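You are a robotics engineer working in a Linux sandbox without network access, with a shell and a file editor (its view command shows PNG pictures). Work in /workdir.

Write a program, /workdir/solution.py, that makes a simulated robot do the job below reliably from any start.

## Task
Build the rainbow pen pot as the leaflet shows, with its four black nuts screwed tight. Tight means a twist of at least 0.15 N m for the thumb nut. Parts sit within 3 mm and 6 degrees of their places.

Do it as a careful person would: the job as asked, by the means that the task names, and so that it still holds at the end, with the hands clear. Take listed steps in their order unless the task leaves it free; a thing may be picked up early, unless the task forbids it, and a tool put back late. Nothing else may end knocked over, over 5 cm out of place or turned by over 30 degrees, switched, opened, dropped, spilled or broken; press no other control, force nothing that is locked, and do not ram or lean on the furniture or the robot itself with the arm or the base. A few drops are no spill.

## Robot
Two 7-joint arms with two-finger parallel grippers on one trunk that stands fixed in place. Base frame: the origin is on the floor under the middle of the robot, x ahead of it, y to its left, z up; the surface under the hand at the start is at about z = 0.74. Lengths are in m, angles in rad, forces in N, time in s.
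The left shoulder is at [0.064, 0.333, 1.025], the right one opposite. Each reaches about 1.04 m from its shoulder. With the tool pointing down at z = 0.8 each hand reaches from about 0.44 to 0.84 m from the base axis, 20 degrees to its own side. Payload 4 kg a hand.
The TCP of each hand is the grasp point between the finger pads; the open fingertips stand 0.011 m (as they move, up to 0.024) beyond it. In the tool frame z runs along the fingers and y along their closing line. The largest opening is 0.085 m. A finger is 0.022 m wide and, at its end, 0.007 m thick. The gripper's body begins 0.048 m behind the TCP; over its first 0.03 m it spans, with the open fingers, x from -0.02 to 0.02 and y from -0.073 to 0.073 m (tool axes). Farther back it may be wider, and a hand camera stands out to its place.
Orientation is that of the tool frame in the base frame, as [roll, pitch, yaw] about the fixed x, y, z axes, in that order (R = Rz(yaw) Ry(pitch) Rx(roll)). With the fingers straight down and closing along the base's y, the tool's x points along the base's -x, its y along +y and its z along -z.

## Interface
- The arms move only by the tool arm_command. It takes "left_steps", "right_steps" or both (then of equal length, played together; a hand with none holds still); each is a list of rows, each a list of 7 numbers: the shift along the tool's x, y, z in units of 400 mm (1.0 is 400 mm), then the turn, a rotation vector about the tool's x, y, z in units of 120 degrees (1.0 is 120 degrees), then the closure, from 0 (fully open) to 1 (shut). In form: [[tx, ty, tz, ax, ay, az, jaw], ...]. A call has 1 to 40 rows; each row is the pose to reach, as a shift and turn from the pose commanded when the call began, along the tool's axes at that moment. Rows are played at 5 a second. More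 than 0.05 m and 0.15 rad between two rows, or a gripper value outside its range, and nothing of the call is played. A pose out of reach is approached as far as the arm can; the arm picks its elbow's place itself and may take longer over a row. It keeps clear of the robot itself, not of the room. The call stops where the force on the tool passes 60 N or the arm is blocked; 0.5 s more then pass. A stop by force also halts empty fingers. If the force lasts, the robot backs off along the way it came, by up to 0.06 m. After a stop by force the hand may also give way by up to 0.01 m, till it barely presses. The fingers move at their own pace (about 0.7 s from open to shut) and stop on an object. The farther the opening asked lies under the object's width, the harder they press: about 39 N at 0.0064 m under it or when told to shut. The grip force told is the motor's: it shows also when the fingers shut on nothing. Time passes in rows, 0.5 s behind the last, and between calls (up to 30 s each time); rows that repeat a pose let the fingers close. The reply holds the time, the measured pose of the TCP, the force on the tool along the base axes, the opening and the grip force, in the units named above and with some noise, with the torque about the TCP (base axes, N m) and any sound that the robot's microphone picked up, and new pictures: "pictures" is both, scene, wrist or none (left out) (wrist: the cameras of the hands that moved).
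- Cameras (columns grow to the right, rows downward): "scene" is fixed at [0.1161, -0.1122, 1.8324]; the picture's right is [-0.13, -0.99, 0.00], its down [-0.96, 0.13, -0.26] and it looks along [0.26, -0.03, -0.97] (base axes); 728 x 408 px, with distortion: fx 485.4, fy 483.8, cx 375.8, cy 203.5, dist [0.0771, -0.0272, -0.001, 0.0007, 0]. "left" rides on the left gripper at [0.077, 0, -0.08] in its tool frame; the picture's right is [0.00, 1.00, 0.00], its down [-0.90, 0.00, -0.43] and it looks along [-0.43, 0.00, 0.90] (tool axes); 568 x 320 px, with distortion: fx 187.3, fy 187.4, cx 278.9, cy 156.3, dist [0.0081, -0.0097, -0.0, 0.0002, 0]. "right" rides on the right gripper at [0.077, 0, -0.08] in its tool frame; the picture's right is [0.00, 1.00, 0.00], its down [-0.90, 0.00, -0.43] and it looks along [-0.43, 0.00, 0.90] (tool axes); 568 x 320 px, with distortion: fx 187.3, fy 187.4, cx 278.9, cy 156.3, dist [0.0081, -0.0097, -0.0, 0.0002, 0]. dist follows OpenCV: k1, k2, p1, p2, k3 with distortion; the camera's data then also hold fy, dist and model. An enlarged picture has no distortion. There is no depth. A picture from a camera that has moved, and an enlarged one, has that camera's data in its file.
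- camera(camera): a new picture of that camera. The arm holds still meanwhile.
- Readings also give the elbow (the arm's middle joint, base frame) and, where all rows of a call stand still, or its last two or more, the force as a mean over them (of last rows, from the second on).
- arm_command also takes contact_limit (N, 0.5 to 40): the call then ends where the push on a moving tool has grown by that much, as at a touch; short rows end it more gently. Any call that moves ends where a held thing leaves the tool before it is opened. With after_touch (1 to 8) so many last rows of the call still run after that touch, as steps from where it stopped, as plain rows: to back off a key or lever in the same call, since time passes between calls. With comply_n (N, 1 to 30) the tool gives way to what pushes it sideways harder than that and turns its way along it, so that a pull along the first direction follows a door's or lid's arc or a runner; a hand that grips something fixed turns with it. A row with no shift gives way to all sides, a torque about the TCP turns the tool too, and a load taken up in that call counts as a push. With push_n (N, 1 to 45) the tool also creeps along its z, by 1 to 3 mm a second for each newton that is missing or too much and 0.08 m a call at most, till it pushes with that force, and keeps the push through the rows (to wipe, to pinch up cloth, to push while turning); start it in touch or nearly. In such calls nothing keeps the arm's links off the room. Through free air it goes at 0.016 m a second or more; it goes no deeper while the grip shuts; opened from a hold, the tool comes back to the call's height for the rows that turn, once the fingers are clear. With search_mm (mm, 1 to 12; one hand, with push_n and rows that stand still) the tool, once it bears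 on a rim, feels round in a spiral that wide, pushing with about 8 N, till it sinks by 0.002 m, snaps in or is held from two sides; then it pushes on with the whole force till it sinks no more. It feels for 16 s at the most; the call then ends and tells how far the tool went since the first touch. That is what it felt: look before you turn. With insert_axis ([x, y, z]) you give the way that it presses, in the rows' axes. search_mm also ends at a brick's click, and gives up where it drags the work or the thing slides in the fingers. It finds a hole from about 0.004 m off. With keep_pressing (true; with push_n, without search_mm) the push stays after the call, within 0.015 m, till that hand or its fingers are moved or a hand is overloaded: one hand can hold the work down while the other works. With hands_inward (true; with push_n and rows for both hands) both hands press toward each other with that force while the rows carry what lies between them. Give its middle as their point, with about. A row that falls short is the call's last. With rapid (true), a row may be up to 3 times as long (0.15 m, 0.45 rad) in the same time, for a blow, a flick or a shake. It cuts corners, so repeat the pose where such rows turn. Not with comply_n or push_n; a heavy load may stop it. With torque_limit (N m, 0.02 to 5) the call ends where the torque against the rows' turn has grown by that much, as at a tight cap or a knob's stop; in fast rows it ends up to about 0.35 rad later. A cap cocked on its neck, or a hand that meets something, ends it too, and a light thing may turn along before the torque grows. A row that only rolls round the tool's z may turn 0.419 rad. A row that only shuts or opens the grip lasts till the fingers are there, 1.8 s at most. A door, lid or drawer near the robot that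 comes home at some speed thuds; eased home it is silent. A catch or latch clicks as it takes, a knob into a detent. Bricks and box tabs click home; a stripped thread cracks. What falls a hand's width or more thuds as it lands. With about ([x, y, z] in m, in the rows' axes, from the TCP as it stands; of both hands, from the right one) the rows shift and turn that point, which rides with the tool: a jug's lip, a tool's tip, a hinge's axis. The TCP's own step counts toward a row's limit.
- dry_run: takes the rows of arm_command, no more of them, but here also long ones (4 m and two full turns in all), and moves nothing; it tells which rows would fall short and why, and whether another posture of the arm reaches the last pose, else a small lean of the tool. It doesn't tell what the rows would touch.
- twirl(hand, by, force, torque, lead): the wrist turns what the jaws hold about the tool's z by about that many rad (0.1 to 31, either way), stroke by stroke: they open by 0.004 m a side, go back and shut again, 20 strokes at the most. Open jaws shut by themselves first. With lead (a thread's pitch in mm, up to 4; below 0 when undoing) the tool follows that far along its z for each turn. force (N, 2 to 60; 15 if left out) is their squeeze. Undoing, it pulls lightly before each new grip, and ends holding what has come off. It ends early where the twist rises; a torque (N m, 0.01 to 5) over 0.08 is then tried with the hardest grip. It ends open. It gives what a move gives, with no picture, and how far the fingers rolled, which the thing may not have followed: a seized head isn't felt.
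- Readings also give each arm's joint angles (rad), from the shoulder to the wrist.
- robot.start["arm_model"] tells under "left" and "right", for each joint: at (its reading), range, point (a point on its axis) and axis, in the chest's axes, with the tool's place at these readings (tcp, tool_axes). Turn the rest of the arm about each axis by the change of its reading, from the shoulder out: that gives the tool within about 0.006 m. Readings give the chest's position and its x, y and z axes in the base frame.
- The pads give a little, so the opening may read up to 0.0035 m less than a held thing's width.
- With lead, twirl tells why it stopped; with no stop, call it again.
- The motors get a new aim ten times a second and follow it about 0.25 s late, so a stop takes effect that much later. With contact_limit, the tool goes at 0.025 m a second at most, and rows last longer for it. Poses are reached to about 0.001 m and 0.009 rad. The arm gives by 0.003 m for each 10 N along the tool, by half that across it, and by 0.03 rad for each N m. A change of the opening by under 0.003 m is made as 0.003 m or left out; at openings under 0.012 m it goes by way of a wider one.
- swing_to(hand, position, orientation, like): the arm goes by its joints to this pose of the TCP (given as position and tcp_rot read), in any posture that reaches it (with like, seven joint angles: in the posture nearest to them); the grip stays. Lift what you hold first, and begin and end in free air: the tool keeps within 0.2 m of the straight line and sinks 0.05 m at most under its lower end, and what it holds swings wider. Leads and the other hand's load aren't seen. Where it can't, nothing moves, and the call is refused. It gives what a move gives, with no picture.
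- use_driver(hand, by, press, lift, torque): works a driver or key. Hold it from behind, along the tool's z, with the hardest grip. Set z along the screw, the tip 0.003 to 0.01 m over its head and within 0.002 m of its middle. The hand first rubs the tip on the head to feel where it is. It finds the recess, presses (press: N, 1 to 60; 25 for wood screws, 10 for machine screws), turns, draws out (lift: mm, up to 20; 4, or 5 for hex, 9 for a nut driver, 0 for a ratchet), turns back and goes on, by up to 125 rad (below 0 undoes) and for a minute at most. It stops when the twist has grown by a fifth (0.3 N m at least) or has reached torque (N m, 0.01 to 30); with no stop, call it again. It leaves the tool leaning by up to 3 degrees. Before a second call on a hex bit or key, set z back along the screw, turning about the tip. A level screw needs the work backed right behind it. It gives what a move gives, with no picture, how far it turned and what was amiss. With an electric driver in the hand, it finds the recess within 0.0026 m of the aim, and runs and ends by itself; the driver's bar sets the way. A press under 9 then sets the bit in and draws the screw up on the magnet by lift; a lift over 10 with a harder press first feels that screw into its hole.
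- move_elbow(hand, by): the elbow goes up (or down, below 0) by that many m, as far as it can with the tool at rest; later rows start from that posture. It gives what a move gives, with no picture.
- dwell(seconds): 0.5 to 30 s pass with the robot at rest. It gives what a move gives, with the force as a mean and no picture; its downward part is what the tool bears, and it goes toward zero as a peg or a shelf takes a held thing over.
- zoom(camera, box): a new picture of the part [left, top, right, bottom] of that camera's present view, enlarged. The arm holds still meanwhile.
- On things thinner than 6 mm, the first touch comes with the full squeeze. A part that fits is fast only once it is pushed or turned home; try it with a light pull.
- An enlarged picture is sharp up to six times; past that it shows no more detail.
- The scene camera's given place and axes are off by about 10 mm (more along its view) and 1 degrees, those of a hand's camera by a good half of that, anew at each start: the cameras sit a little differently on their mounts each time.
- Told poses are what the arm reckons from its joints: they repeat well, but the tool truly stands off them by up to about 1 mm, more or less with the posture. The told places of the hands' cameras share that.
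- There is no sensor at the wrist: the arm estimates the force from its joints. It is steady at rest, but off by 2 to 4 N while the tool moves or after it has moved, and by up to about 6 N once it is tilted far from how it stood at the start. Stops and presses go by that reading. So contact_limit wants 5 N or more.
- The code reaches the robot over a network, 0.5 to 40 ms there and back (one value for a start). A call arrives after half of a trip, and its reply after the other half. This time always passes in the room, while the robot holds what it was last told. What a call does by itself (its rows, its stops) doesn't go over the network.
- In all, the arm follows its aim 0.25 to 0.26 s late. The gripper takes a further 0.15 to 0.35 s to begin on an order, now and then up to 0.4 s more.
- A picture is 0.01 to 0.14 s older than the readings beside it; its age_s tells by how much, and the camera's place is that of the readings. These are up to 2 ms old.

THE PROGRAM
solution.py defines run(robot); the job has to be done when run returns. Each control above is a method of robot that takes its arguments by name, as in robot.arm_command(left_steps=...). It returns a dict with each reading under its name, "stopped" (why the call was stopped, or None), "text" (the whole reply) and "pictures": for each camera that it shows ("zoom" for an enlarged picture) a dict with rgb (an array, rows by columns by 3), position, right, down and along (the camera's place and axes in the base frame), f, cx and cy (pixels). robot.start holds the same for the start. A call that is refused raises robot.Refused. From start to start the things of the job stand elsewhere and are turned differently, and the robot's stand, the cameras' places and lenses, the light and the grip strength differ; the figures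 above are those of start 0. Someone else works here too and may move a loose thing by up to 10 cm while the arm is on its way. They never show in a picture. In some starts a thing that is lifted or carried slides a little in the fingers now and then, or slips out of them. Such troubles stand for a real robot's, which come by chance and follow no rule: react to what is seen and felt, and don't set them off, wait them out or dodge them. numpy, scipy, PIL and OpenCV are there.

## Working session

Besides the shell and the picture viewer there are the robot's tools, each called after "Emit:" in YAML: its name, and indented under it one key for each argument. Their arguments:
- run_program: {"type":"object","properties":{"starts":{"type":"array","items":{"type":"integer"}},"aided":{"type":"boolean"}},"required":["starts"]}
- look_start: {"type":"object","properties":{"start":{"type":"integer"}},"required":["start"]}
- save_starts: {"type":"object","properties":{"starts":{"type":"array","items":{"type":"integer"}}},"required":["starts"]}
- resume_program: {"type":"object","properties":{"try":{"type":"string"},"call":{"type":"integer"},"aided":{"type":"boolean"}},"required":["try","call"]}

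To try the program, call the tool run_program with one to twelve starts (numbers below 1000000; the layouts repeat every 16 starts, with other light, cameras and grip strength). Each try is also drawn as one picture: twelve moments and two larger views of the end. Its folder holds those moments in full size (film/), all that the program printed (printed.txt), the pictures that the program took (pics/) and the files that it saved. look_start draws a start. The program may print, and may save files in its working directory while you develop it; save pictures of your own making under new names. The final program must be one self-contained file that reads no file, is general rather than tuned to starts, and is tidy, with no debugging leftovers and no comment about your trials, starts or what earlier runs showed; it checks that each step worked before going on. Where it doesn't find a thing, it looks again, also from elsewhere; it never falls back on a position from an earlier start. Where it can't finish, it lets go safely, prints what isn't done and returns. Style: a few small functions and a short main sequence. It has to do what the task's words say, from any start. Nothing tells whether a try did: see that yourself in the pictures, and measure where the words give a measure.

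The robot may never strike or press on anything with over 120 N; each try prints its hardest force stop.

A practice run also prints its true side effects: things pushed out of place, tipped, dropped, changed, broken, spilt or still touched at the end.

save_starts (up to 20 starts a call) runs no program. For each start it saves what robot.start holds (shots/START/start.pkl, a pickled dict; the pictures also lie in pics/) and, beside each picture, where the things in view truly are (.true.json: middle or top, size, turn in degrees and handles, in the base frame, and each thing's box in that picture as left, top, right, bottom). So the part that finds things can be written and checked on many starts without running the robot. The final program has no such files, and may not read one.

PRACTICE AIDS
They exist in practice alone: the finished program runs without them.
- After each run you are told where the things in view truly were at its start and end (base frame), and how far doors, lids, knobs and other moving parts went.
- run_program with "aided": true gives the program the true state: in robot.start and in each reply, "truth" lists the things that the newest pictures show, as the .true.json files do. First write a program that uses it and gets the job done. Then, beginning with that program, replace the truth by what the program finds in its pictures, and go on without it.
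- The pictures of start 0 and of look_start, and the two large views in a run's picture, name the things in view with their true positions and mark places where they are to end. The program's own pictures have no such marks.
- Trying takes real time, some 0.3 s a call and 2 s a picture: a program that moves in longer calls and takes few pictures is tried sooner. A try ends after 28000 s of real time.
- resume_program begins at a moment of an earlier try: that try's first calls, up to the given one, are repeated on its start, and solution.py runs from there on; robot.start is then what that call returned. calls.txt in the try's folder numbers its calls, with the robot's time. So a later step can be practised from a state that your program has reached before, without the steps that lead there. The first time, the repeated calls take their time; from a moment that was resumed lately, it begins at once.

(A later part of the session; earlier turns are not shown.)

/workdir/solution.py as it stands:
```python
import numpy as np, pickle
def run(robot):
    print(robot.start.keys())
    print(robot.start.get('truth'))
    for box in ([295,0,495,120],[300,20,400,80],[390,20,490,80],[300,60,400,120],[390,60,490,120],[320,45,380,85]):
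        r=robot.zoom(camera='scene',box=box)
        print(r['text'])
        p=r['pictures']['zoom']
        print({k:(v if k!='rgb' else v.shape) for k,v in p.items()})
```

Emit:
run_program:
  starts: [15]
  aided: true

```text
start 15: the program ran to its end; ended at 0 s after 6 calls; force stops 0; side effects: none; picture: runs/002_start15/film.png
truly, at the start (base frame, m): pot base middle [0.418, -0.104, 0.798], turned -167.0 degrees; drilled stick middle [0.486, -0.519, 0.746], turned 178.0 degrees; drilled stick middle [0.568, 0.158, 0.746], turned 84.0 degrees; drilled stick middle [0.49, -0.311, 0.746], turned -4.0 degrees; drilled stick middle [0.335, 0.23, 0.746], turned -106.0 degrees; drilled stick middle [0.73, -0.466, 0.746], turned 87.0 degrees; drilled stick middle [0.349, -0.409, 0.746], turned 106.0 degrees; barrel bead middle [0.397, 0.284, 0.748], turned -123.0 degrees; barrel bead middle [0.5, 0.047, 0.748], turned -141.0 degrees; barrel bead middle [0.688, 0.051, 0.748], turned -30.0 degrees; barrel bead middle [0.529, -0.089, 0.748], turned 27.0 degrees; drilled stick middle [0.471, 0.231, 0.746], turned 171.0 degrees; drilled stick middle [0.591, -0.013, 0.746], turned -167.0 degrees; drilled stick middle [0.621, -0.108, 0.746], turned -113.0 degrees; drilled stick middle [0.431, 0.114, 0.746], turned 21.0 degrees; drilled stick middle [0.46, -0.37, 0.746], turned -10.0 degrees
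truly, at the end (base frame, m): pot base middle [0.418, -0.104, 0.798], turned -167.0 degrees; drilled stick middle [0.486, -0.519, 0.746], turned 178.0 degrees; drilled stick middle [0.568, 0.158, 0.746], turned 84.0 degrees; drilled stick middle [0.49, -0.311, 0.746], turned -4.0 degrees; drilled stick middle [0.335, 0.23, 0.746], turned -106.0 degrees; drilled stick middle [0.73, -0.466, 0.746], turned 87.0 degrees; drilled stick middle [0.349, -0.409, 0.746], turned 106.0 degrees; barrel bead middle [0.397, 0.284, 0.748], turned -123.0 degrees; barrel bead middle [0.5, 0.047, 0.748], turned -141.0 degrees; barrel bead middle [0.688, 0.051, 0.748], turned -30.0 degrees; barrel bead middle [0.529, -0.089, 0.748], turned 27.0 degrees; drilled stick middle [0.471, 0.231, 0.746], turned 171.0 degrees; drilled stick middle [0.591, -0.013, 0.746], turned -167.0 degrees; drilled stick middle [0.621, -0.108, 0.746], turned -113.0 degrees; drilled stick middle [0.431, 0.114, 0.746], turned 21.0 degrees; drilled stick middle [0.46, -0.37, 0.746], turned -10.0 degrees
[0.112, 0.018, 0.012], 'yaw': 171.0, 'tilt': 0, 'foot_top_z': [0.74, 0.752]}, {'name': 'drilled stick', 'centre': [0.591, -0.013, 0.746], 'size': [0.112, 0.018, 0.012], 'yaw': -167.0, 'tilt': 0, 'foot_top_z': [0.74, 0.752]}, {'name': 'drilled stick', 'centre': [0.621, -0.108, 0.746], 'size': [0.112, 0.018, 0.012], 'yaw': -113.0, 'tilt': 0, 'foot_top_z': [0.74, 0.752]}, {'name': 'drilled stick', 'centre': [0.431, 0.114, 0.746], 'size': [0.112, 0.018, 0.012], 'yaw': 21.0, 'tilt': 0, 'foot_top_z': [0.74, 0.752]}, {'name': 'drilled stick', 'centre': [0.46, -0.37, 0.746], 'size': [0.112, 0.018, 0.012], 'yaw': -10.0, 'tilt': 0, 'foot_top_z': [0.74, 0.752]}]
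3.45 times; it has an f, cx and cy of its own
{'position': array([ 0.106 , -0.1016,  2.2241]), 'right': array([-0.0078, -1.    ,  0.    ]), 'down': array([-0.9746,  0.0076, -0.224 ]), 'along': array([ 0.224 , -0.0017, -0.9746]), 'f': 1881.6, 'cx': 298.5, 'cy': 695.4, 'age_s': 0.055, 'rgb': (409, 728, 3)}
6.91 times; it has an f, cx and cy of its own
{'position': array([ 0.106 , -0.1016,  2.2241]), 'right': array([-0.0078, -1.    ,  0.    ]), 'down': array([-0.9746,  0.0076, -0.224 ]), 'along': array([ 0.224 , -0.0017, -0.9746]), 'f': 3770.9, 'cx': 541.2, 'cy': 1259.5, 'age_s': 0.085, 'rgb': (409, 728, 3)}
6.87 times; it has an f, cx and cy of its own
{'position': array([ 0.106 , -0.1016,  2.2241]), 'right': array([-0.0078, -1.    ,  0.    ]), 'down': array([-0.9746,  0.0076, -0.224 ]), 'along': array([ 0.224 , -0.0017, -0.9746]), 'f': 3750.4, 'cx': -73.4, 'cy': 1252.6, 'age_s': 0.048, 'rgb': (409, 728, 3)}
6.86 times; it has an f, cx and cy of its own
{'position': array([ 0.106 , -0.1016,  2.2241]), 'right': array([-0.0078, -1.    ,  0.    ]), 'down': array([-0.9746,  0.0076, -0.224 ]), 'along': array([ 0.224 , -0.0017, -0.9746]), 'f': 3745.4, 'cx': 540.3, 'cy': 981.3, 'age_s': 0.078, 'rgb': (409, 728, 3)}
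6.83 times; it has an f, cx and cy of its own
{'position': array([ 0.106 , -0.1016,  2.2241]), 'right': array([-0.0078, -1.    ,  0.    ]), 'down': array([-0.9746,  0.0076, -0.224 ]), 'along': array([ 0.224 , -0.0017, -0.9746]), 'f': 3730.2, 'cx': -72.1, 'cy': 977.3, 'age_s': 0.041, 'rgb': (409, 728, 3)}
10.33 times; it has an f, cx and cy of its own
{'position': array([ 0.106 , -0.1016,  2.2241]), 'right': array([-0.0078, -1.    ,  0.    ]), 'down': array([-0.9746,  0.0076, -0.224 ]), 'along': array([ 0.224 , -0.0017, -0.9746]), 'f': 5641.0, 'cx': 629.2, 'cy': 1630.6, 'age_s': 0.071, 'rgb': (409, 728, 3)}
```

```bash
cd /workdir; ls -R runs/002_start15; head -c 3000 runs/002_start15/printed.txt; cat runs/002_start15/calls.txt; python3 -c "
import cv2,glob,numpy as np
f=sorted(glob.glob('runs/002_start15/pics/*zoom*.png'));print(f)
ims=[cv2.imread(x) for x in f]
cv2.imwrite('v/z.png',np.vstack([np.hstack(ims[1:3]),np.hstack(ims[3:5])]))
"
```

```text
runs/002_start15:
calls.txt
film
film.png
pics
printed.txt
solution.py

runs/002_start15/film:
00_0s.png
01_0s.png
02_0s.png
03_0s.png
04_0s.png
05_0s.png
06_0s.png
07_0s.png
08_0s.png
09_0s.png
10_0s.png
11_0s.png

runs/002_start15/pics:
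000_left.json
000_left.png
000_right.json
000_right.png
000_scene.json
000_scene.png
001_zoom.json
001_zoom.png
002_zoom.json
002_zoom.png
003_zoom.json
003_zoom.png
004_zoom.json
004_zoom.png
005_zoom.json
005_zoom.png
006_zoom.json
006_zoom.png
dict_keys(['stopped', 'text', 'time', 'left_position', 'left_tcp_rot', 'left_ft_force', 'left_moment', 'left_grip_width', 'left_grasp_force', 'left_joint angles', 'left_elbow', 'right_position', 'right_tcp_rot', 'right_ft_force', 'right_moment', 'right_grip_width', 'right_grasp_force', 'right_joint angles', 'right_elbow', 'chest position', 'chest axes', 'truth', 'pictures', 'arm_model'])
[{'name': 'pot base', 'centre': [0.418, -0.104, 0.798], 'size': [0.128, 0.128, 0.117], 'yaw': -167.0, 'tilt': 0, 'foot_top_z': [0.74, 0.857]}, {'name': 'drilled stick', 'centre': [0.486, -0.519, 0.746], 'size': [0.112, 0.018, 0.012], 'yaw': 178.0, 'tilt': 0, 'foot_top_z': [0.74, 0.752]}, {'name': 'drilled stick', 'centre': [0.568, 0.158, 0.746], 'size': [0.112, 0.018, 0.012], 'yaw': 84.0, 'tilt': 0, 'foot_top_z': [0.74, 0.752]}, {'name': 'drilled stick', 'centre': [0.49, -0.311, 0.746], 'size': [0.112, 0.018, 0.012], 'yaw': -4.0, 'tilt': 0, 'foot_top_z': [0.74, 0.752]}, {'name': 'drilled stick', 'centre': [0.335, 0.23, 0.746], 'size': [0.112, 0.018, 0.012], 'yaw': -106.0, 'tilt': 0, 'foot_top_z': [0.74, 0.752]}, {'name': 'drilled stick', 'centre': [0.73, -0.466, 0.746], 'size': [0.112, 0.018, 0.012], 'yaw': 87.0, 'tilt': 0, 'foot_top_z': [0.74, 0.752]}, {'name': 'drilled stick', 'centre': [0.349, -0.409, 0.746], 'size': [0.112, 0.018, 0.012], 'yaw': 106.0, 'tilt': 0, 'foot_top_z': [0.74, 0.752]}, {'name': 'barrel bead', 'centre': [0.397, 0.284, 0.748], 'size': [0.021, 0.021, 0.016], 'yaw': -123.0, 'tilt': 0, 'foot_top_z': [0.74, 0.756]}, {'name':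 'barrel bead', 'centre': [0.5, 0.047, 0.748], 'size': [0.021, 0.021, 0.016], 'yaw': -141.0, 'tilt': 0, 'foot_top_z': [0.74, 0.756]}, {'name': 'barrel bead', 'centre': [0.688, 0.051, 0.748], 'size': [0.021, 0.021, 0.016], 'yaw': -30.0, 'tilt': 0, 'foot_top_z': [0.74, 0.756]}, {'name': 'barrel bead', 'centre': [0.529, -0.089, 0.748], 'size': [0.021, 0.021, 0.016], 'yaw': 27.0, 'tilt': 0, 'foot_top_z': [0.74, 0.756]}, {'name': 'drilled stick', 'centre': [0.471, 0.231, 0.746], 'size': [0.112, 0.018, 0.012], 'yaw': 171.0, 'tilt': 0, 'foot_top_z': [0.74, 0.752]}, {'name': 'drilled stick', 'centre': [0.591, -0.013, 0.746], 'size': [0.112, 0.018, 0.012], 'yaw': -167.0, 'tilt': 0, 'foot_top_z': [0.74, 0.752]}, {'name': 'drilled stick', 'centre': [0.621, -0.108, 0.746], 'size': [0.112, 0.018, 0.012], 'yaw': -113.0, 'tilt': 0, 'foot_top_z': [0.74, 0.752]}, {'name': 'drilled stick', 'centre': [0.431, 0.114, 0.746], 'size': [0.112, 0.018, 0.012], 'yaw': 21.0, 'tilt': 0, 'foot_top_z': [0.74, 0.752]}, {'name': 'drilled stick', 'centre': [0.46, -0.37, 0.746], 'size': [0.112, 0.018, 0.012], 'yaw': -10.0, 'tilt': 0, 'foot_top_z': [0.74, 0.752]}]
3.45 times; it has an f, cx and cy of its own
{'position': array([ 0.106 , -0.1016,  2.2241]), 'right': array([-0.0078, -1.    ,  0.    ]), 'down': array([-0.9746,  0.0076, -0.224 ]), 'along': array([ 0.224 , -0.0017, -0.9746]), 'f': 1881.6, 'cx': 298.5, 'cy': 695.4, 'age_s': 0.055, 'rgb': (409, 71 0.0 s zoom
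2 0.1 s zoom
3 0.1 s zoom
4 0.1 s zoom
5 0.1 s zoom
6 0.2 s zoom
['runs/002_start15/pics/001_zoom.png', 'runs/002_start15/pics/002_zoom.png', 'runs/002_start15/pics/003_zoom.png', 'runs/002_start15/pics/004_zoom.png', 'runs/002_start15/pics/005_zoom.png', 'runs/002_start15/pics/006_zoom.png']
```

View /workdir/v/z.png

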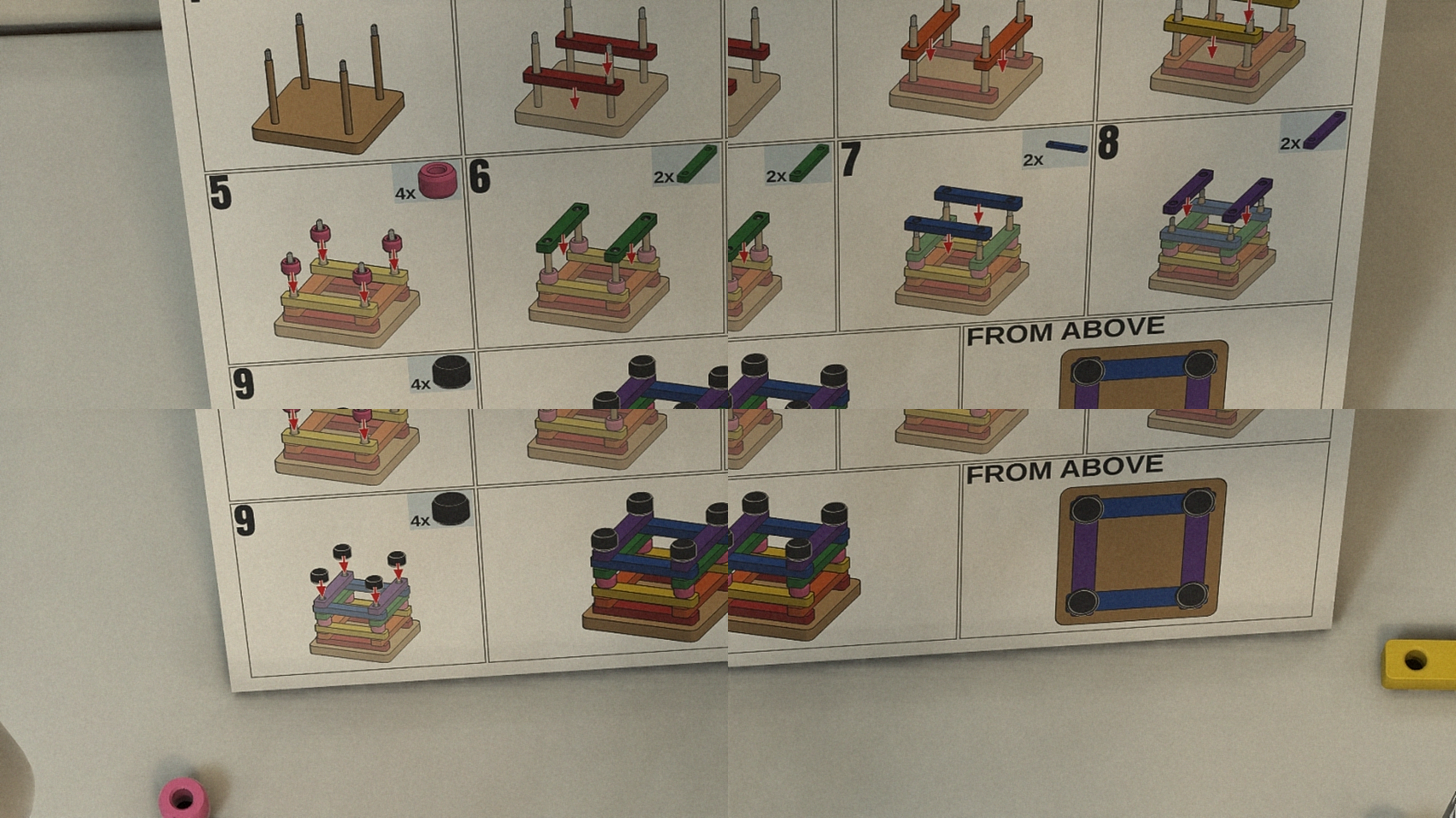

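```bash
cd /workdir; mkdir -p dev; cat > dev/base0.py <<'E'
import numpy as np, pickle, cv2, time
from scipy.spatial.transform import Rotation as Rot
def down(yaw): return Rot.from_euler('z',yaw).as_matrix()@np.diag([-1.,1,-1])
LOG=[]
class Arm:
    def __init__(s,robot,name):
        s.robot=robot;s.name=name;s.read(robot.start);s.jaw=0.0 if s.width>0.08 else 1.0
    def read(s,r):
        n=s.name;s.r=r
        s.p=np.array(r[n+'_position']);s.R=Rot.from_euler('xyz',r[n+'_tcp_rot']).as_matrix()
        s.width=r[n+'_grip_width'];s.q=np.array(r[n+'_joint angles']);s.F=np.array(r[n+'_ft_force'])
        return r
    def rows(s,p,R,jaw,step=0.04,turn=0.14):
        d=s.R.T@(np.array(p)-s.p);w=Rot.from_matrix(s.R.T@R).as_rotvec()
        n=int(max(1,np.ceil(np.linalg.norm(d)/step),np.ceil(np.linalg.norm(w)/turn)))
        return [list(d*k/n/0.4)+list(w*k/n/np.radians(120))+[jaw] for k in range(1,n+1)]
    def go(s,p=None,R=None,jaw=None,step=0.04,hold=0,**kw):
        p=s.p if p is None else np.array(p);R=s.R if R is None else R
        if jaw is not None:s.jaw=jaw
        rows=s.rows(p,R,s.jaw,step);rows+=[rows[-1]]*hold
        r=s.read(s.robot.arm_command(**{s.name+'_steps':[[float(x) for x in w] for w in rows]},**kw))
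        print(s.name,'t',r['time'],'to',np.round(p,4),'err mm',np.round((s.p-p)*1e3,1),'mrad',np.round(Rot.from_matrix(s.R@R.T).as_rotvec()*1e3,1),'w',s.width,'F',s.F,r['stopped'])
        return r
    def shot(s,tag,box=None,cam=None):
        cam=cam or s.name
        r=s.robot.zoom(camera=cam,box=[float(b) for b in box]) if box is not None else s.robot.camera(camera=cam)
        pic=r['pictures']['zoom' if box is not None else cam]
        LOG.append(dict(tag=tag,pic=pic,p=s.p.copy(),R=s.R.copy(),q=s.q.copy(),hand=s.name,truth=r.get('truth'),width=s.width))
        cv2.imwrite(f'x_{len(LOG):02d}_{tag}.png',pic['rgb'][:,:,::-1])
        return pic
    def pix(s,X):
        c=s.R.T@(np.array(X)-s.p)-[0.077,0,-0.08]
        v=np.array([[0,1,0],[-.903,0,-.43],[-.43,0,.903]])@c
        return np.array([278.9,156.3])+187.3*v[:2]/v[2]
    def zoom(s,tag,X,k=6):
        u=s.pix(X);h=np.array([284,160])/k
        u=np.clip(u,h,np.array([568,320])-h)
        return s.shot(tag,[*(u-h),*(u+h)])
def dump(): pickle.dump(LOG,open('log.pkl','wb'))
E
cat > dev/e1.py <<'E'
def run(robot):
    L,Rr=Arm(robot,'left'),Arm(robot,'right')
    r=L.go([0.40,0.1,0.95],down(0)); print(r['text'])
    L.go([0.418,-0.104,0.90],down(np.radians(13)))
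    L.go([0.418,-0.104,0.90],down(np.radians(13)))
    L.shot('base')
    c=np.array([0.418,-0.104,0.85]);Rz=Rot.from_euler('z',13,degrees=True).as_matrix()
    for a,b in ((-1,-1),(1,1)):
        L.zoom('post',c+Rz@[a*0.044,b*0.044,0])
    # stick
    L.go([0.431,0.114,0.90],down(np.radians(21)))
    L.go([0.431,0.114,0.79],down(np.radians(21)),jaw=0.55,hold=3)
    L.shot('stick');L.zoom('stickz',[0.39,0.098,0.752],4)
    L.go([0.53,0.047,0.83],down(0))
    L.go([0.53,0.047,0.79],down(0));L.zoom('bead',[0.5,0.047,0.75],5)
    L.go([0.45,0.1,0.95],down(0))
    r=robot.dry_run(left_steps=[[0,0,0.3,0,0,0,0],[0.5,0,0.3,0,0,0,0],[0.5,0.5,0.3,0,0,0,0],[-1.5,0.5,0.3,0,0,0,0]]);print(r)
    dump()
E
cat dev/base0.py dev/e1.py > solution.py
```

```text
(no output)
```

Emit:
run_program:
  starts: [15]

```text
start 15: the program ran to its end; ended at 11 s after 15 calls; force stops 0; side effects: none; picture: runs/003_start15/film.png
truly, at the start (base frame, m): pot base middle [0.418, -0.104, 0.798], turned -167.0 degrees; drilled stick middle [0.486, -0.519, 0.746], turned 178.0 degrees; drilled stick middle [0.568, 0.158, 0.746], turned 84.0 degrees; drilled stick middle [0.49, -0.311, 0.746], turned -4.0 degrees; drilled stick middle [0.335, 0.23, 0.746], turned -106.0 degrees; drilled stick middle [0.73, -0.466, 0.746], turned 87.0 degrees; drilled stick middle [0.349, -0.409, 0.746], turned 106.0 degrees; barrel bead middle [0.397, 0.284, 0.748], turned -123.0 degrees; barrel bead middle [0.5, 0.047, 0.748], turned -141.0 degrees; barrel bead middle [0.688, 0.051, 0.748], turned -30.0 degrees; barrel bead middle [0.529, -0.089, 0.748], turned 27.0 degrees; drilled stick middle [0.471, 0.231, 0.746], turned 171.0 degrees; drilled stick middle [0.591, -0.013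, 0.746], turned -167.0 degrees; drilled stick middle [0.621, -0.108, 0.746], turned -113.0 degrees; drilled stick middle [0.431, 0.114, 0.746], turned 21.0 degrees; drilled stick middle [0.46, -0.37, 0.746], turned -10.0 degrees
truly, at the end (base frame, m): pot base middle [0.418, -0.104, 0.798], turned -167.0 degrees; drilled stick middle [0.486, -0.519, 0.746], turned 178.0 degrees; drilled stick middle [0.568, 0.158, 0.746], turned 84.0 degrees; drilled stick middle [0.49, -0.311, 0.746], turned -4.0 degrees; drilled stick middle [0.335, 0.23, 0.746], turned -106.0 degrees; drilled stick middle [0.73, -0.466, 0.746], turned 87.0 degrees; drilled stick middle [0.349, -0.409, 0.746], turned 106.0 degrees; barrel bead middle [0.397, 0.284, 0.748], turned -123.0 degrees; barrel bead middle [0.5, 0.047, 0.748], turned -141.0 degrees; barrel bead middle [0.688, 0.051, 0.748], turned -30.0 degrees; barrel bead middle [0.529, -0.089, 0.748], turned 27.0 degrees; drilled stick middle [0.471, 0.231, 0.746], turned 171.0 degrees; drilled stick middle [0.591, -0.013, 0.746], turned -167.0 degrees; drilled stick middle [0.621, -0.108, 0.746], turned -113.0 degrees; drilled stick middle [0.431, 0.114, 0.746], turned 21.0 degrees; drilled stick middle [0.46, -0.37, 0.746], turned -10.0 degrees
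left t 1.3 to [0.4  0.1  0.95] err mm [-0.1 -0.5  0. ] mrad [ 0.4 -2.   0.6] w 0.0852 F [0.2 0.7 0.4] None
time: 1.3
left_position: [0.3999, 0.0995, 0.95]
left_tcp_rot: [-3.142, 0.002, -3.141]
left_ft_force: [0.2, 0.7, 0.4]
left_moment: [0.08, 0.16, 0.22]
left_grip_width: 0.0852
left_grasp_force: 0.0
left_joint angles: [0.321, 0.368, -0.368, 1.761, 0.152, 1.037, 2.398]
left_elbow: [0.204, 0.288, 1.4181]
right_position: [0.4997, -0.3787, 1.021]
right_tcp_rot: [3.141, 0.0, 3.141]
right_ft_force: [-0.2, 0.1, 0.1]
right_moment: [-0.03, -0.01, 0.02]
right_grip_width: 0.0852
right_grasp_force: 0.1
right_joint angles: [0.515, 0.44, 0.946, 1.545, -0.361, 1.344, -2.674]
right_elbow: [0.224, -0.2461, 1.4028]
left joints allow a turn about the tool's z of: [1.745, -6.283]
chest position: [0.0, 0.0, 1.0248]
chest axes: [[1.0, 0.0, 0.0], [0.0, 1.0, 0.0], [0.0, 0.0, 1.0]]
left t 3.2 to [ 0.418 -0.104  0.9  ] err mm [-1.2  0.  -0.4] mrad [-1.6 -0.4  0.7] w 0.0852 F [-0.4  0.   0.2] None
left t 3.9 to [ 0.418 -0.104  0.9  ] err mm [1.  0.1 1.1] mrad [-3.5 -0.8  0.7] w 0.0852 F [ 0.   0.3 -0.1] None
left t 5.8 to [0.431 0.114 0.9  ] err mm [-0.1  0.2  0.2] mrad [-2.   3.5 -3.9] w 0.0852 F [-1.3 -0.2  0.2] None
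left t 7.5 to [0.431 0.114 0.79 ] err mm [0.9 0.4 0.1] mrad [ 2.2 -1.3  3.1] w 0.038 F [ 0.1  1.7 -0.8] None
left t 8.9 to [0.53  0.047 0.83 ] err mm [-0.2  0.  -0.7] mrad [ 5.6  5.  -1.6] w 0.038 F [-0.4  0.2 -1.1] None
left t 9.7 to [0.53  0.047 0.79 ] err mm [ 0.3 -0.4  0.7] mrad [-3.6 -7.  -1.6] w 0.038 F [-0.8  0.5  0.1] None
left t 11.4 to [0.45 0.1  0.95] err mm [-0.1  0.3  0.1] mrad [ 3.6 -2.  -0.6] w 0.038 F [-0.6  0.6  0.6] None
{'stopped': None, 'text': 'left hand would fall short: row 3, 4 (row 3: joint 4 at its end (1 is at the shoulder); short by 0.031 m and 0.0 rad; no clear posture reaches the last pose from here)', 'left hand would fall short': 'row 3, 4 (row 3: joint 4 at its end (1 is at the shoulder); short by 0.031 m and 0.0 rad; no clear posture reaches the last pose from here)', 'pictures': {}}
```

```bash
cd /workdir; ls runs/003_start15; python3 -c "
import cv2,glob,numpy as np
f=sorted(glob.glob('runs/003_start15/x_*.png'));print(f)
ims=[cv2.imread(x) for x in f];print([i.shape for i in ims])
ims=[cv2.resize(i,(568,320)) for i in ims]
cv2.imwrite('v/z.png',np.vstack([np.hstack(ims[0:3]),np.hstack(ims[3:6])]))
"
```

```text
calls.txt
film
film.png
log.pkl
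pics
printed.txt
solution.py
x_01_base.png
x_02_post.png
x_03_post.png
x_04_stick.png
x_05_stickz.png
x_06_bead.png
['runs/003_start15/x_01_base.png', 'runs/003_start15/x_02_post.png', 'runs/003_start15/x_03_post.png', 'runs/003_start15/x_04_stick.png', 'runs/003_start15/x_05_stickz.png', 'runs/003_start15/x_06_bead.png']
[(320, 568, 3), (319, 568, 3), (319, 568, 3), (320, 568, 3), (319, 568, 3), (319, 568, 3)]
```

View /workdir/v/z.png

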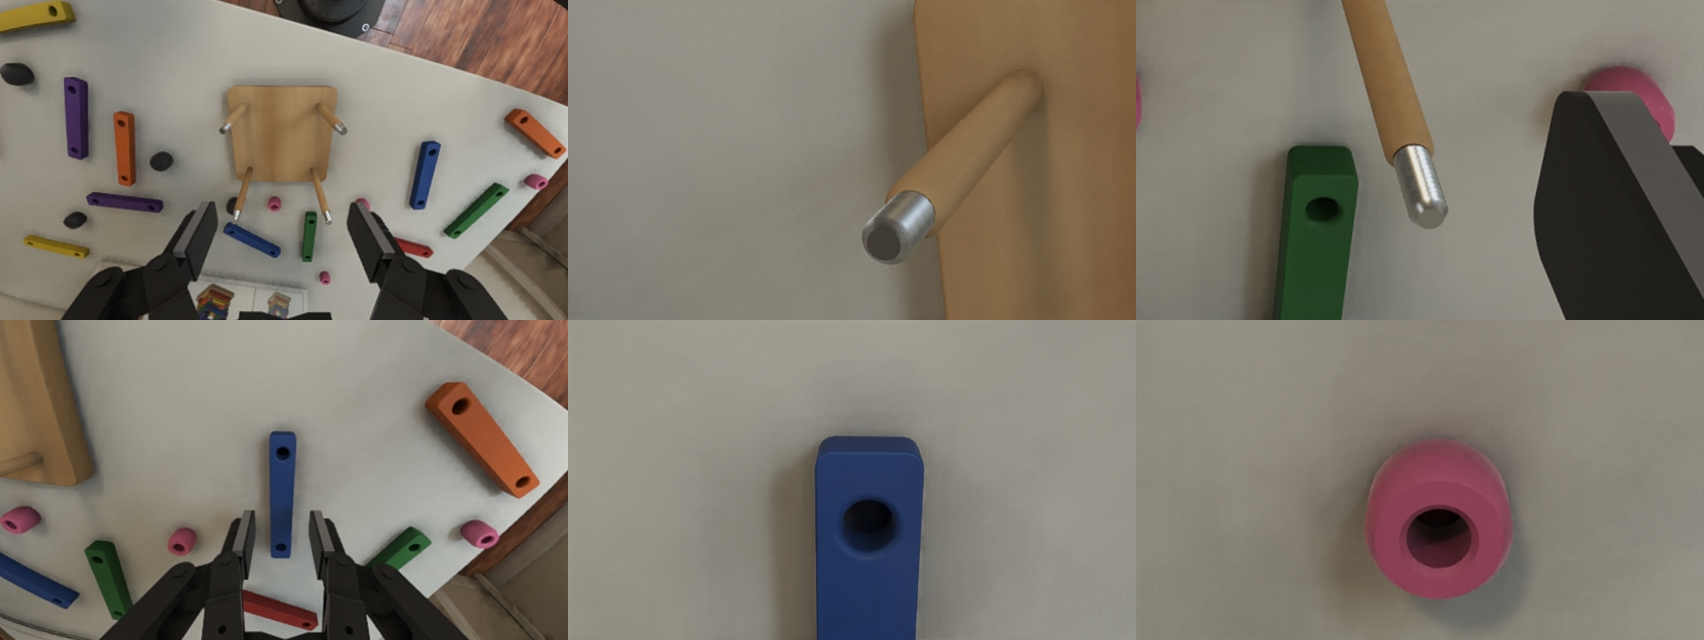

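```bash
cd /workdir; cat > dev/base0.py <<'E'
import numpy as np, pickle, cv2, time
from scipy.spatial.transform import Rotation as Rot
def down(yaw,tilt=0,roll=0): return Rot.from_euler('z',yaw).as_matrix()@np.diag([-1.,1,-1])@Rot.from_rotvec([roll,tilt,0]).as_matrix()
rad=np.radians
LOG=[]
class Arm:
    def __init__(s,robot,name):
        s.robot=robot;s.name=name;s.read(robot.start);s.jaw=0.0 if s.width>0.08 else 1.0
        s.cp,s.cR=s.p.copy(),s.R.copy();s.verbose=True
    def read(s,r):
        n=s.name;s.r=r
        s.p=np.array(r[n+'_position']);s.R=Rot.from_euler('xyz',r[n+'_tcp_rot']).as_matrix()
        s.width=r[n+'_grip_width'];s.q=np.array(r[n+'_joint angles']);s.F=np.array(r[n+'_ft_force']);s.M=np.array(r[n+'_moment'])
        return r
    def sync(s): s.cp,s.cR=s.p.copy(),s.R.copy()
    def rows(s,p,R,jaw,step=0.04,turn=0.14):
        d=s.cR.T@(np.array(p)-s.cp);w=Rot.from_matrix(s.cR.T@R).as_rotvec()
        n=int(max(1,np.ceil(np.linalg.norm(d)/step),np.ceil(np.linalg.norm(w)/turn)))
        return [list(d*k/n/0.4)+list(w*k/n/np.radians(120))+[jaw] for k in range(1,n+1)]
    def go(s,p=None,R=None,jaw=None,step=0.04,hold=0,**kw):
        p=s.cp if p is None else np.array(p);R=s.cR if R is None else R
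        if jaw is not None:s.jaw=jaw
        rows=s.rows(p,R,s.jaw,step);rows+=[rows[-1]]*hold
        r=s.read(s.robot.arm_command(**{s.name+'_steps':[[float(x) for x in w] for w in rows]},**kw))
        s.cp,s.cR=p,R
        if s.verbose or r['stopped']: print(s.name[0],'t',r['time'],'to',np.round(p,4),'e',np.round((s.p-p)*1e3,1),np.round(Rot.from_matrix(s.R@R.T).as_rotvec()*1e3).astype(int),'w',s.width,'F',s.F,r['stopped'] or '')
        if r['stopped']: s.sync()
        return r
    def shot(s,tag,box=None,cam=None):
        cam=cam or s.name
        r=s.robot.zoom(camera=cam,box=[float(b) for b in box]) if box is not None else s.robot.camera(camera=cam)
        pic=r['pictures']['zoom' if box is not None else cam]
        LOG.append(dict(tag=tag,pic=pic,p=s.p.copy(),R=s.R.copy(),q=s.q.copy(),hand=s.name,truth=r.get('truth'),width=s.width))
        cv2.imwrite(f'x_{len(LOG):02d}_{tag}.png',pic['rgb'][:,:,::-1])
        return pic
    def pix(s,X):
        c=s.R.T@(np.array(X)-s.p)-[0.077,0,-0.08]
        v=np.array([[0,1,0],[-.903,0,-.43],[-.43,0,.903]])@c
        return np.array([278.9,156.3])+187.3*v[:2]/v[2]
    def zoom(s,tag,X,k=6):
        u=s.pix(X);h=np.array([284,160])/k
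        u=np.clip(u,h,np.array([568,320])-h)
        return s.shot(tag,[*(u-h),*(u+h)])
    def view(s,X,R,dist):
        a=R@[-.43,0,.903]
        return s.go(np.array(X)-a*dist-R@[0.077,0,-0.08],R)
def dump(): pickle.dump(LOG,open('log.pkl','wb'))
E
cat > dev/e2.py <<'E'
def run(robot):
    L,Rr=Arm(robot,'left'),Arm(robot,'right')
    S=np.array([0.431,0.114,0.746])
    L.go([0.43,0.11,0.90],down(0.3))
    T=np.array([0.43,0.11,0.88])
    L.go(T)
    for k in range(3): L.go()
    for k in range(4): L.go(L.cp+(T-L.p),(down(0.3)@L.R.T)@L.cR)
    L.go(T+[0,0.05,0],down(0.3));L.go(T,step=0.01)
    for k in range(5): L.go(L.cp+[0.0003,0,0])
    L.verbose=False
    for yaw,tilt,roll,d in ((0.3,0,0,0.17),(1.3,0,0,0.17),(1.9,-0.3,0,0.17),(2.6,0.0,0.3,0.17),(3.5,0,0,0.17),(4.6,0.3,-0.3,0.19),(4.6,-0.4,0,0.25),(3.5,-0.6,0,0.17)):
        L.view(S,down(yaw,tilt,roll),d);L.zoom('stick',S,2.2)
        print(np.round(L.q,2),L.r['left_elbow'])
    L.go([0.43,0.11,0.95],down(2.0))
    B=np.array([0.5,0.047,0.748])
    for yaw,tilt,d in ((1.0,0.4,0.14),(0.3,-0.6,0.15)):
        L.view(B,down(yaw,tilt),d);L.zoom('bead',B,6)
    L.go([0.4,0.1,0.98],down(0.3))
    C=np.array([0.418,-0.104,0.80]);Rz=Rot.from_euler('z',13,degrees=True).as_matrix()
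    for yaw,tilt,d in ((0.25,0,0.22),(1.0,0.3,0.22),(-1.3,-0.6,0.22)):
        L.view(C,down(yaw,tilt),d);L.zoom('base',C,1.8)
        for a,b in ((-1,1),(1,1),(-1,-1),(1,-1)):L.zoom('tip',C+Rz@[a*0.044,b*0.044,0.05])
    L.go([0.40,0.1,0.95],down(0.3))
    Rr.go([0.5,-0.3,0.9],down(0.3));Rr.shot('right')
    dump()
E
cat dev/base0.py dev/e2.py > solution.py
```

```text
(no output)
```

Emit:
run_program:
  starts: [15]

```text
start 15: the program ran to its end; ended at 52 s after 59 calls; force stops 0; side effects: none; picture: runs/004_start15/film.png
truly, at the start (base frame, m): pot base middle [0.418, -0.104, 0.798], turned -167.0 degrees; drilled stick middle [0.486, -0.519, 0.746], turned 178.0 degrees; drilled stick middle [0.568, 0.158, 0.746], turned 84.0 degrees; drilled stick middle [0.49, -0.311, 0.746], turned -4.0 degrees; drilled stick middle [0.335, 0.23, 0.746], turned -106.0 degrees; drilled stick middle [0.73, -0.466, 0.746], turned 87.0 degrees; drilled stick middle [0.349, -0.409, 0.746], turned 106.0 degrees; barrel bead middle [0.397, 0.284, 0.748], turned -123.0 degrees; barrel bead middle [0.5, 0.047, 0.748], turned -141.0 degrees; barrel bead middle [0.688, 0.051, 0.748], turned -30.0 degrees; barrel bead middle [0.529, -0.089, 0.748], turned 27.0 degrees; drilled stick middle [0.471, 0.231, 0.746], turned 171.0 degrees; drilled stick middle [0.591, -0.013, 0.746], turned -167.0 degrees; drilled stick middle [0.621, -0.108, 0.746], turned -113.0 degrees; drilled stick middle [0.431, 0.114, 0.746], turned 21.0 degrees; drilled stick middle [0.46, -0.37, 0.746], turned -10.0 degrees
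truly, at the end (base frame, m): pot base middle [0.418, -0.104, 0.798], turned -167.0 degrees; drilled stick middle [0.486, -0.519, 0.746], turned 178.0 degrees; drilled stick middle [0.568, 0.158, 0.746], turned 84.0 degrees; drilled stick middle [0.49, -0.311, 0.746], turned -4.0 degrees; drilled stick middle [0.335, 0.23, 0.746], turned -106.0 degrees; drilled stick middle [0.73, -0.466, 0.746], turned 87.0 degrees; drilled stick middle [0.349, -0.409, 0.746], turned 106.0 degrees; barrel bead middle [0.397, 0.284, 0.748], turned -123.0 degrees; barrel bead middle [0.5, 0.047, 0.748], turned -141.0 degrees; barrel bead middle [0.688, 0.051, 0.748], turned -30.0 degrees; barrel bead middle [0.529, -0.089, 0.748], turned 27.0 degrees; drilled stick middle [0.471, 0.231, 0.746], turned 171.0 degrees; drilled stick middle [0.591, -0.013, 0.746], turned -167.0 degrees; drilled stick middle [0.621, -0.108, 0.746], turned -113.0 degrees; drilled stick middle [0.431, 0.114, 0.746], turned 21.0 degrees; drilled stick middle [0.46, -0.37, 0.746], turned -10.0 degrees
l t 1.8 to [0.43 0.11 0.9 ] e [ 0.1 -0.5 -0.3] [ 2 -1 -1] w 0.0852 F [-0.6  1.4 -0.4] 
l t 2.5 to [0.43 0.11 0.88] e [-0.1  0.  -0.1] [ 2  0 -3] w 0.0852 F [-0.4  0.8  0.2] 
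l t 3.2 to [0.43 0.11 0.88] e [0.  0.  0.4] [ 2 -1 -3] w 0.0852 F [-0.5  1.2  0.1] 
l t 4.0 to [0.43 0.11 0.88] e [0.  0.  0.4] [ 2 -1 -3] w 0.0852 F [-0.7  1.   0. ] 
l t 4.7 to [0.43 0.11 0.88] e [0.  0.  0.3] [ 2 -1 -3] w 0.0852 F [-0.4  1.1  0.2] 
l t 5.4 to [0.43   0.11   0.8797] e [0.  0.1 0.6] [-4 -1  2] w 0.0852 F [-0.9  1.5  0. ] 
l t 6.1 to [0.43   0.1099 0.8794] e [ 0.  -0.2 -0.4] [ 0 -2 -3] w 0.0852 F [-1.   0.4 -1. ] 
l t 6.8 to [0.43   0.1102 0.8804] e [ 0.  -0.3  0.1] [ 2 -3  2] w 0.0852 F [-0.6  0.6 -1.7] 
l t 7.6 to [0.43   0.1103 0.8799] e [-0.1 -0.3 -0.4] [-6 -3 -1] w 0.0852 F [ 0.   0.6 -0.7] 
l t 8.5 to [0.43 0.16 0.88] e [ 0.1 -0.5  0.7] [-2 -5 -3] w 0.0852 F [-0.5 -0.4  0.3] 
l t 10.0 to [0.43 0.11 0.88] e [-0.2 -0.9  0.3] [ 3 -3 -5] w 0.0852 F [-1.   1.2 -0.1] 
l t 10.7 to [0.4303 0.11   0.88  ] e [-0.6 -0.4  0.3] [ 0 -2 -3] w 0.0852 F [-1.1  1.1  0.2] 
l t 11.4 to [0.4306 0.11   0.88  ] e [ 0.3 -0.4  0.4] [ 0 -2 -3] w 0.0852 F [-0.1  1.4 -0.3] 
l t 12.2 to [0.4309 0.11   0.88  ] e [-0.1 -0.5  0.3] [ 0 -2 -3] w 0.0852 F [-0.4  1.5 -0.6] 
l t 12.9 to [0.4312 0.11   0.88  ] e [-0.4 -0.4  0.4] [ 0 -2 -3] w 0.0852 F [-0.2  1.5 -0.5] 
l t 13.6 to [0.4315 0.11   0.88  ] e [ 0.4 -0.5  0.5] [ 0 -2 -3] w 0.0852 F [-0.2  1.2 -1.1] 
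[ 0.36  0.61 -0.23  1.87  0.21  0.69  2.13] [0.287, 0.251, 1.3711]
[ 0.55  0.59  0.04  1.88 -0.04  0.68  1.36] [0.2618, 0.2141, 1.3749]
[ 0.87  0.78  0.34  1.58 -0.06  1.06  0.68] [0.256, 0.1079, 1.3229]
[ 1.2   0.7   0.62  1.87 -0.14  0.72 -0.04] [0.1661, 0.0772, 1.344]
[ 0.98  0.65  0.66  1.91 -0.57  0.78 -0.35] [0.211, 0.1191, 1.356]
[ 1.67  0.91  1.23  2.03 -0.69  0.71 -1.6 ] [0.0348, -0.005, 1.2781]
[ 0.59  0.58  0.81  2.   -0.94  1.09 -0.69] [0.2601, 0.2051, 1.3729]
[ 0.49  1.    0.48  1.31 -0.65  1.54 -0.21] [0.3781, 0.169, 1.248]
r t 52.0 to [ 0.5 -0.3  0.9] e [-0.2 -0.2 -0.5] [-1 -2  4] w 0.0852 F [-2.7 -0.1 -1.1]
```

```bash
cd /workdir; cat > dev/mont.py <<'E'
import cv2,glob,numpy as np,sys
def mont(fs,out,cols=3,w=568):
    ims=[cv2.imread(x) if isinstance(x,str) else x for x in fs]
    h=int(w*320/568)
    ims=[cv2.resize(i,(w,h),interpolation=cv2.INTER_AREA) for i in ims]
    while len(ims)%cols: ims.append(ims[0]*0)
    cv2.imwrite(out,np.vstack([np.hstack(ims[i:i+cols]) for i in range(0,len(ims),cols)]))
if __name__=='__main__':
    fs=[]
    for a in sys.argv[3:]: fs+=sorted(glob.glob(a))
    print(len(fs));mont(fs,'v/z.png',int(sys.argv[1]),int(sys.argv[2]))
E
python3 dev/mont.py 5 380 'runs/004_start15/x_*.png'
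```

```text
26
```

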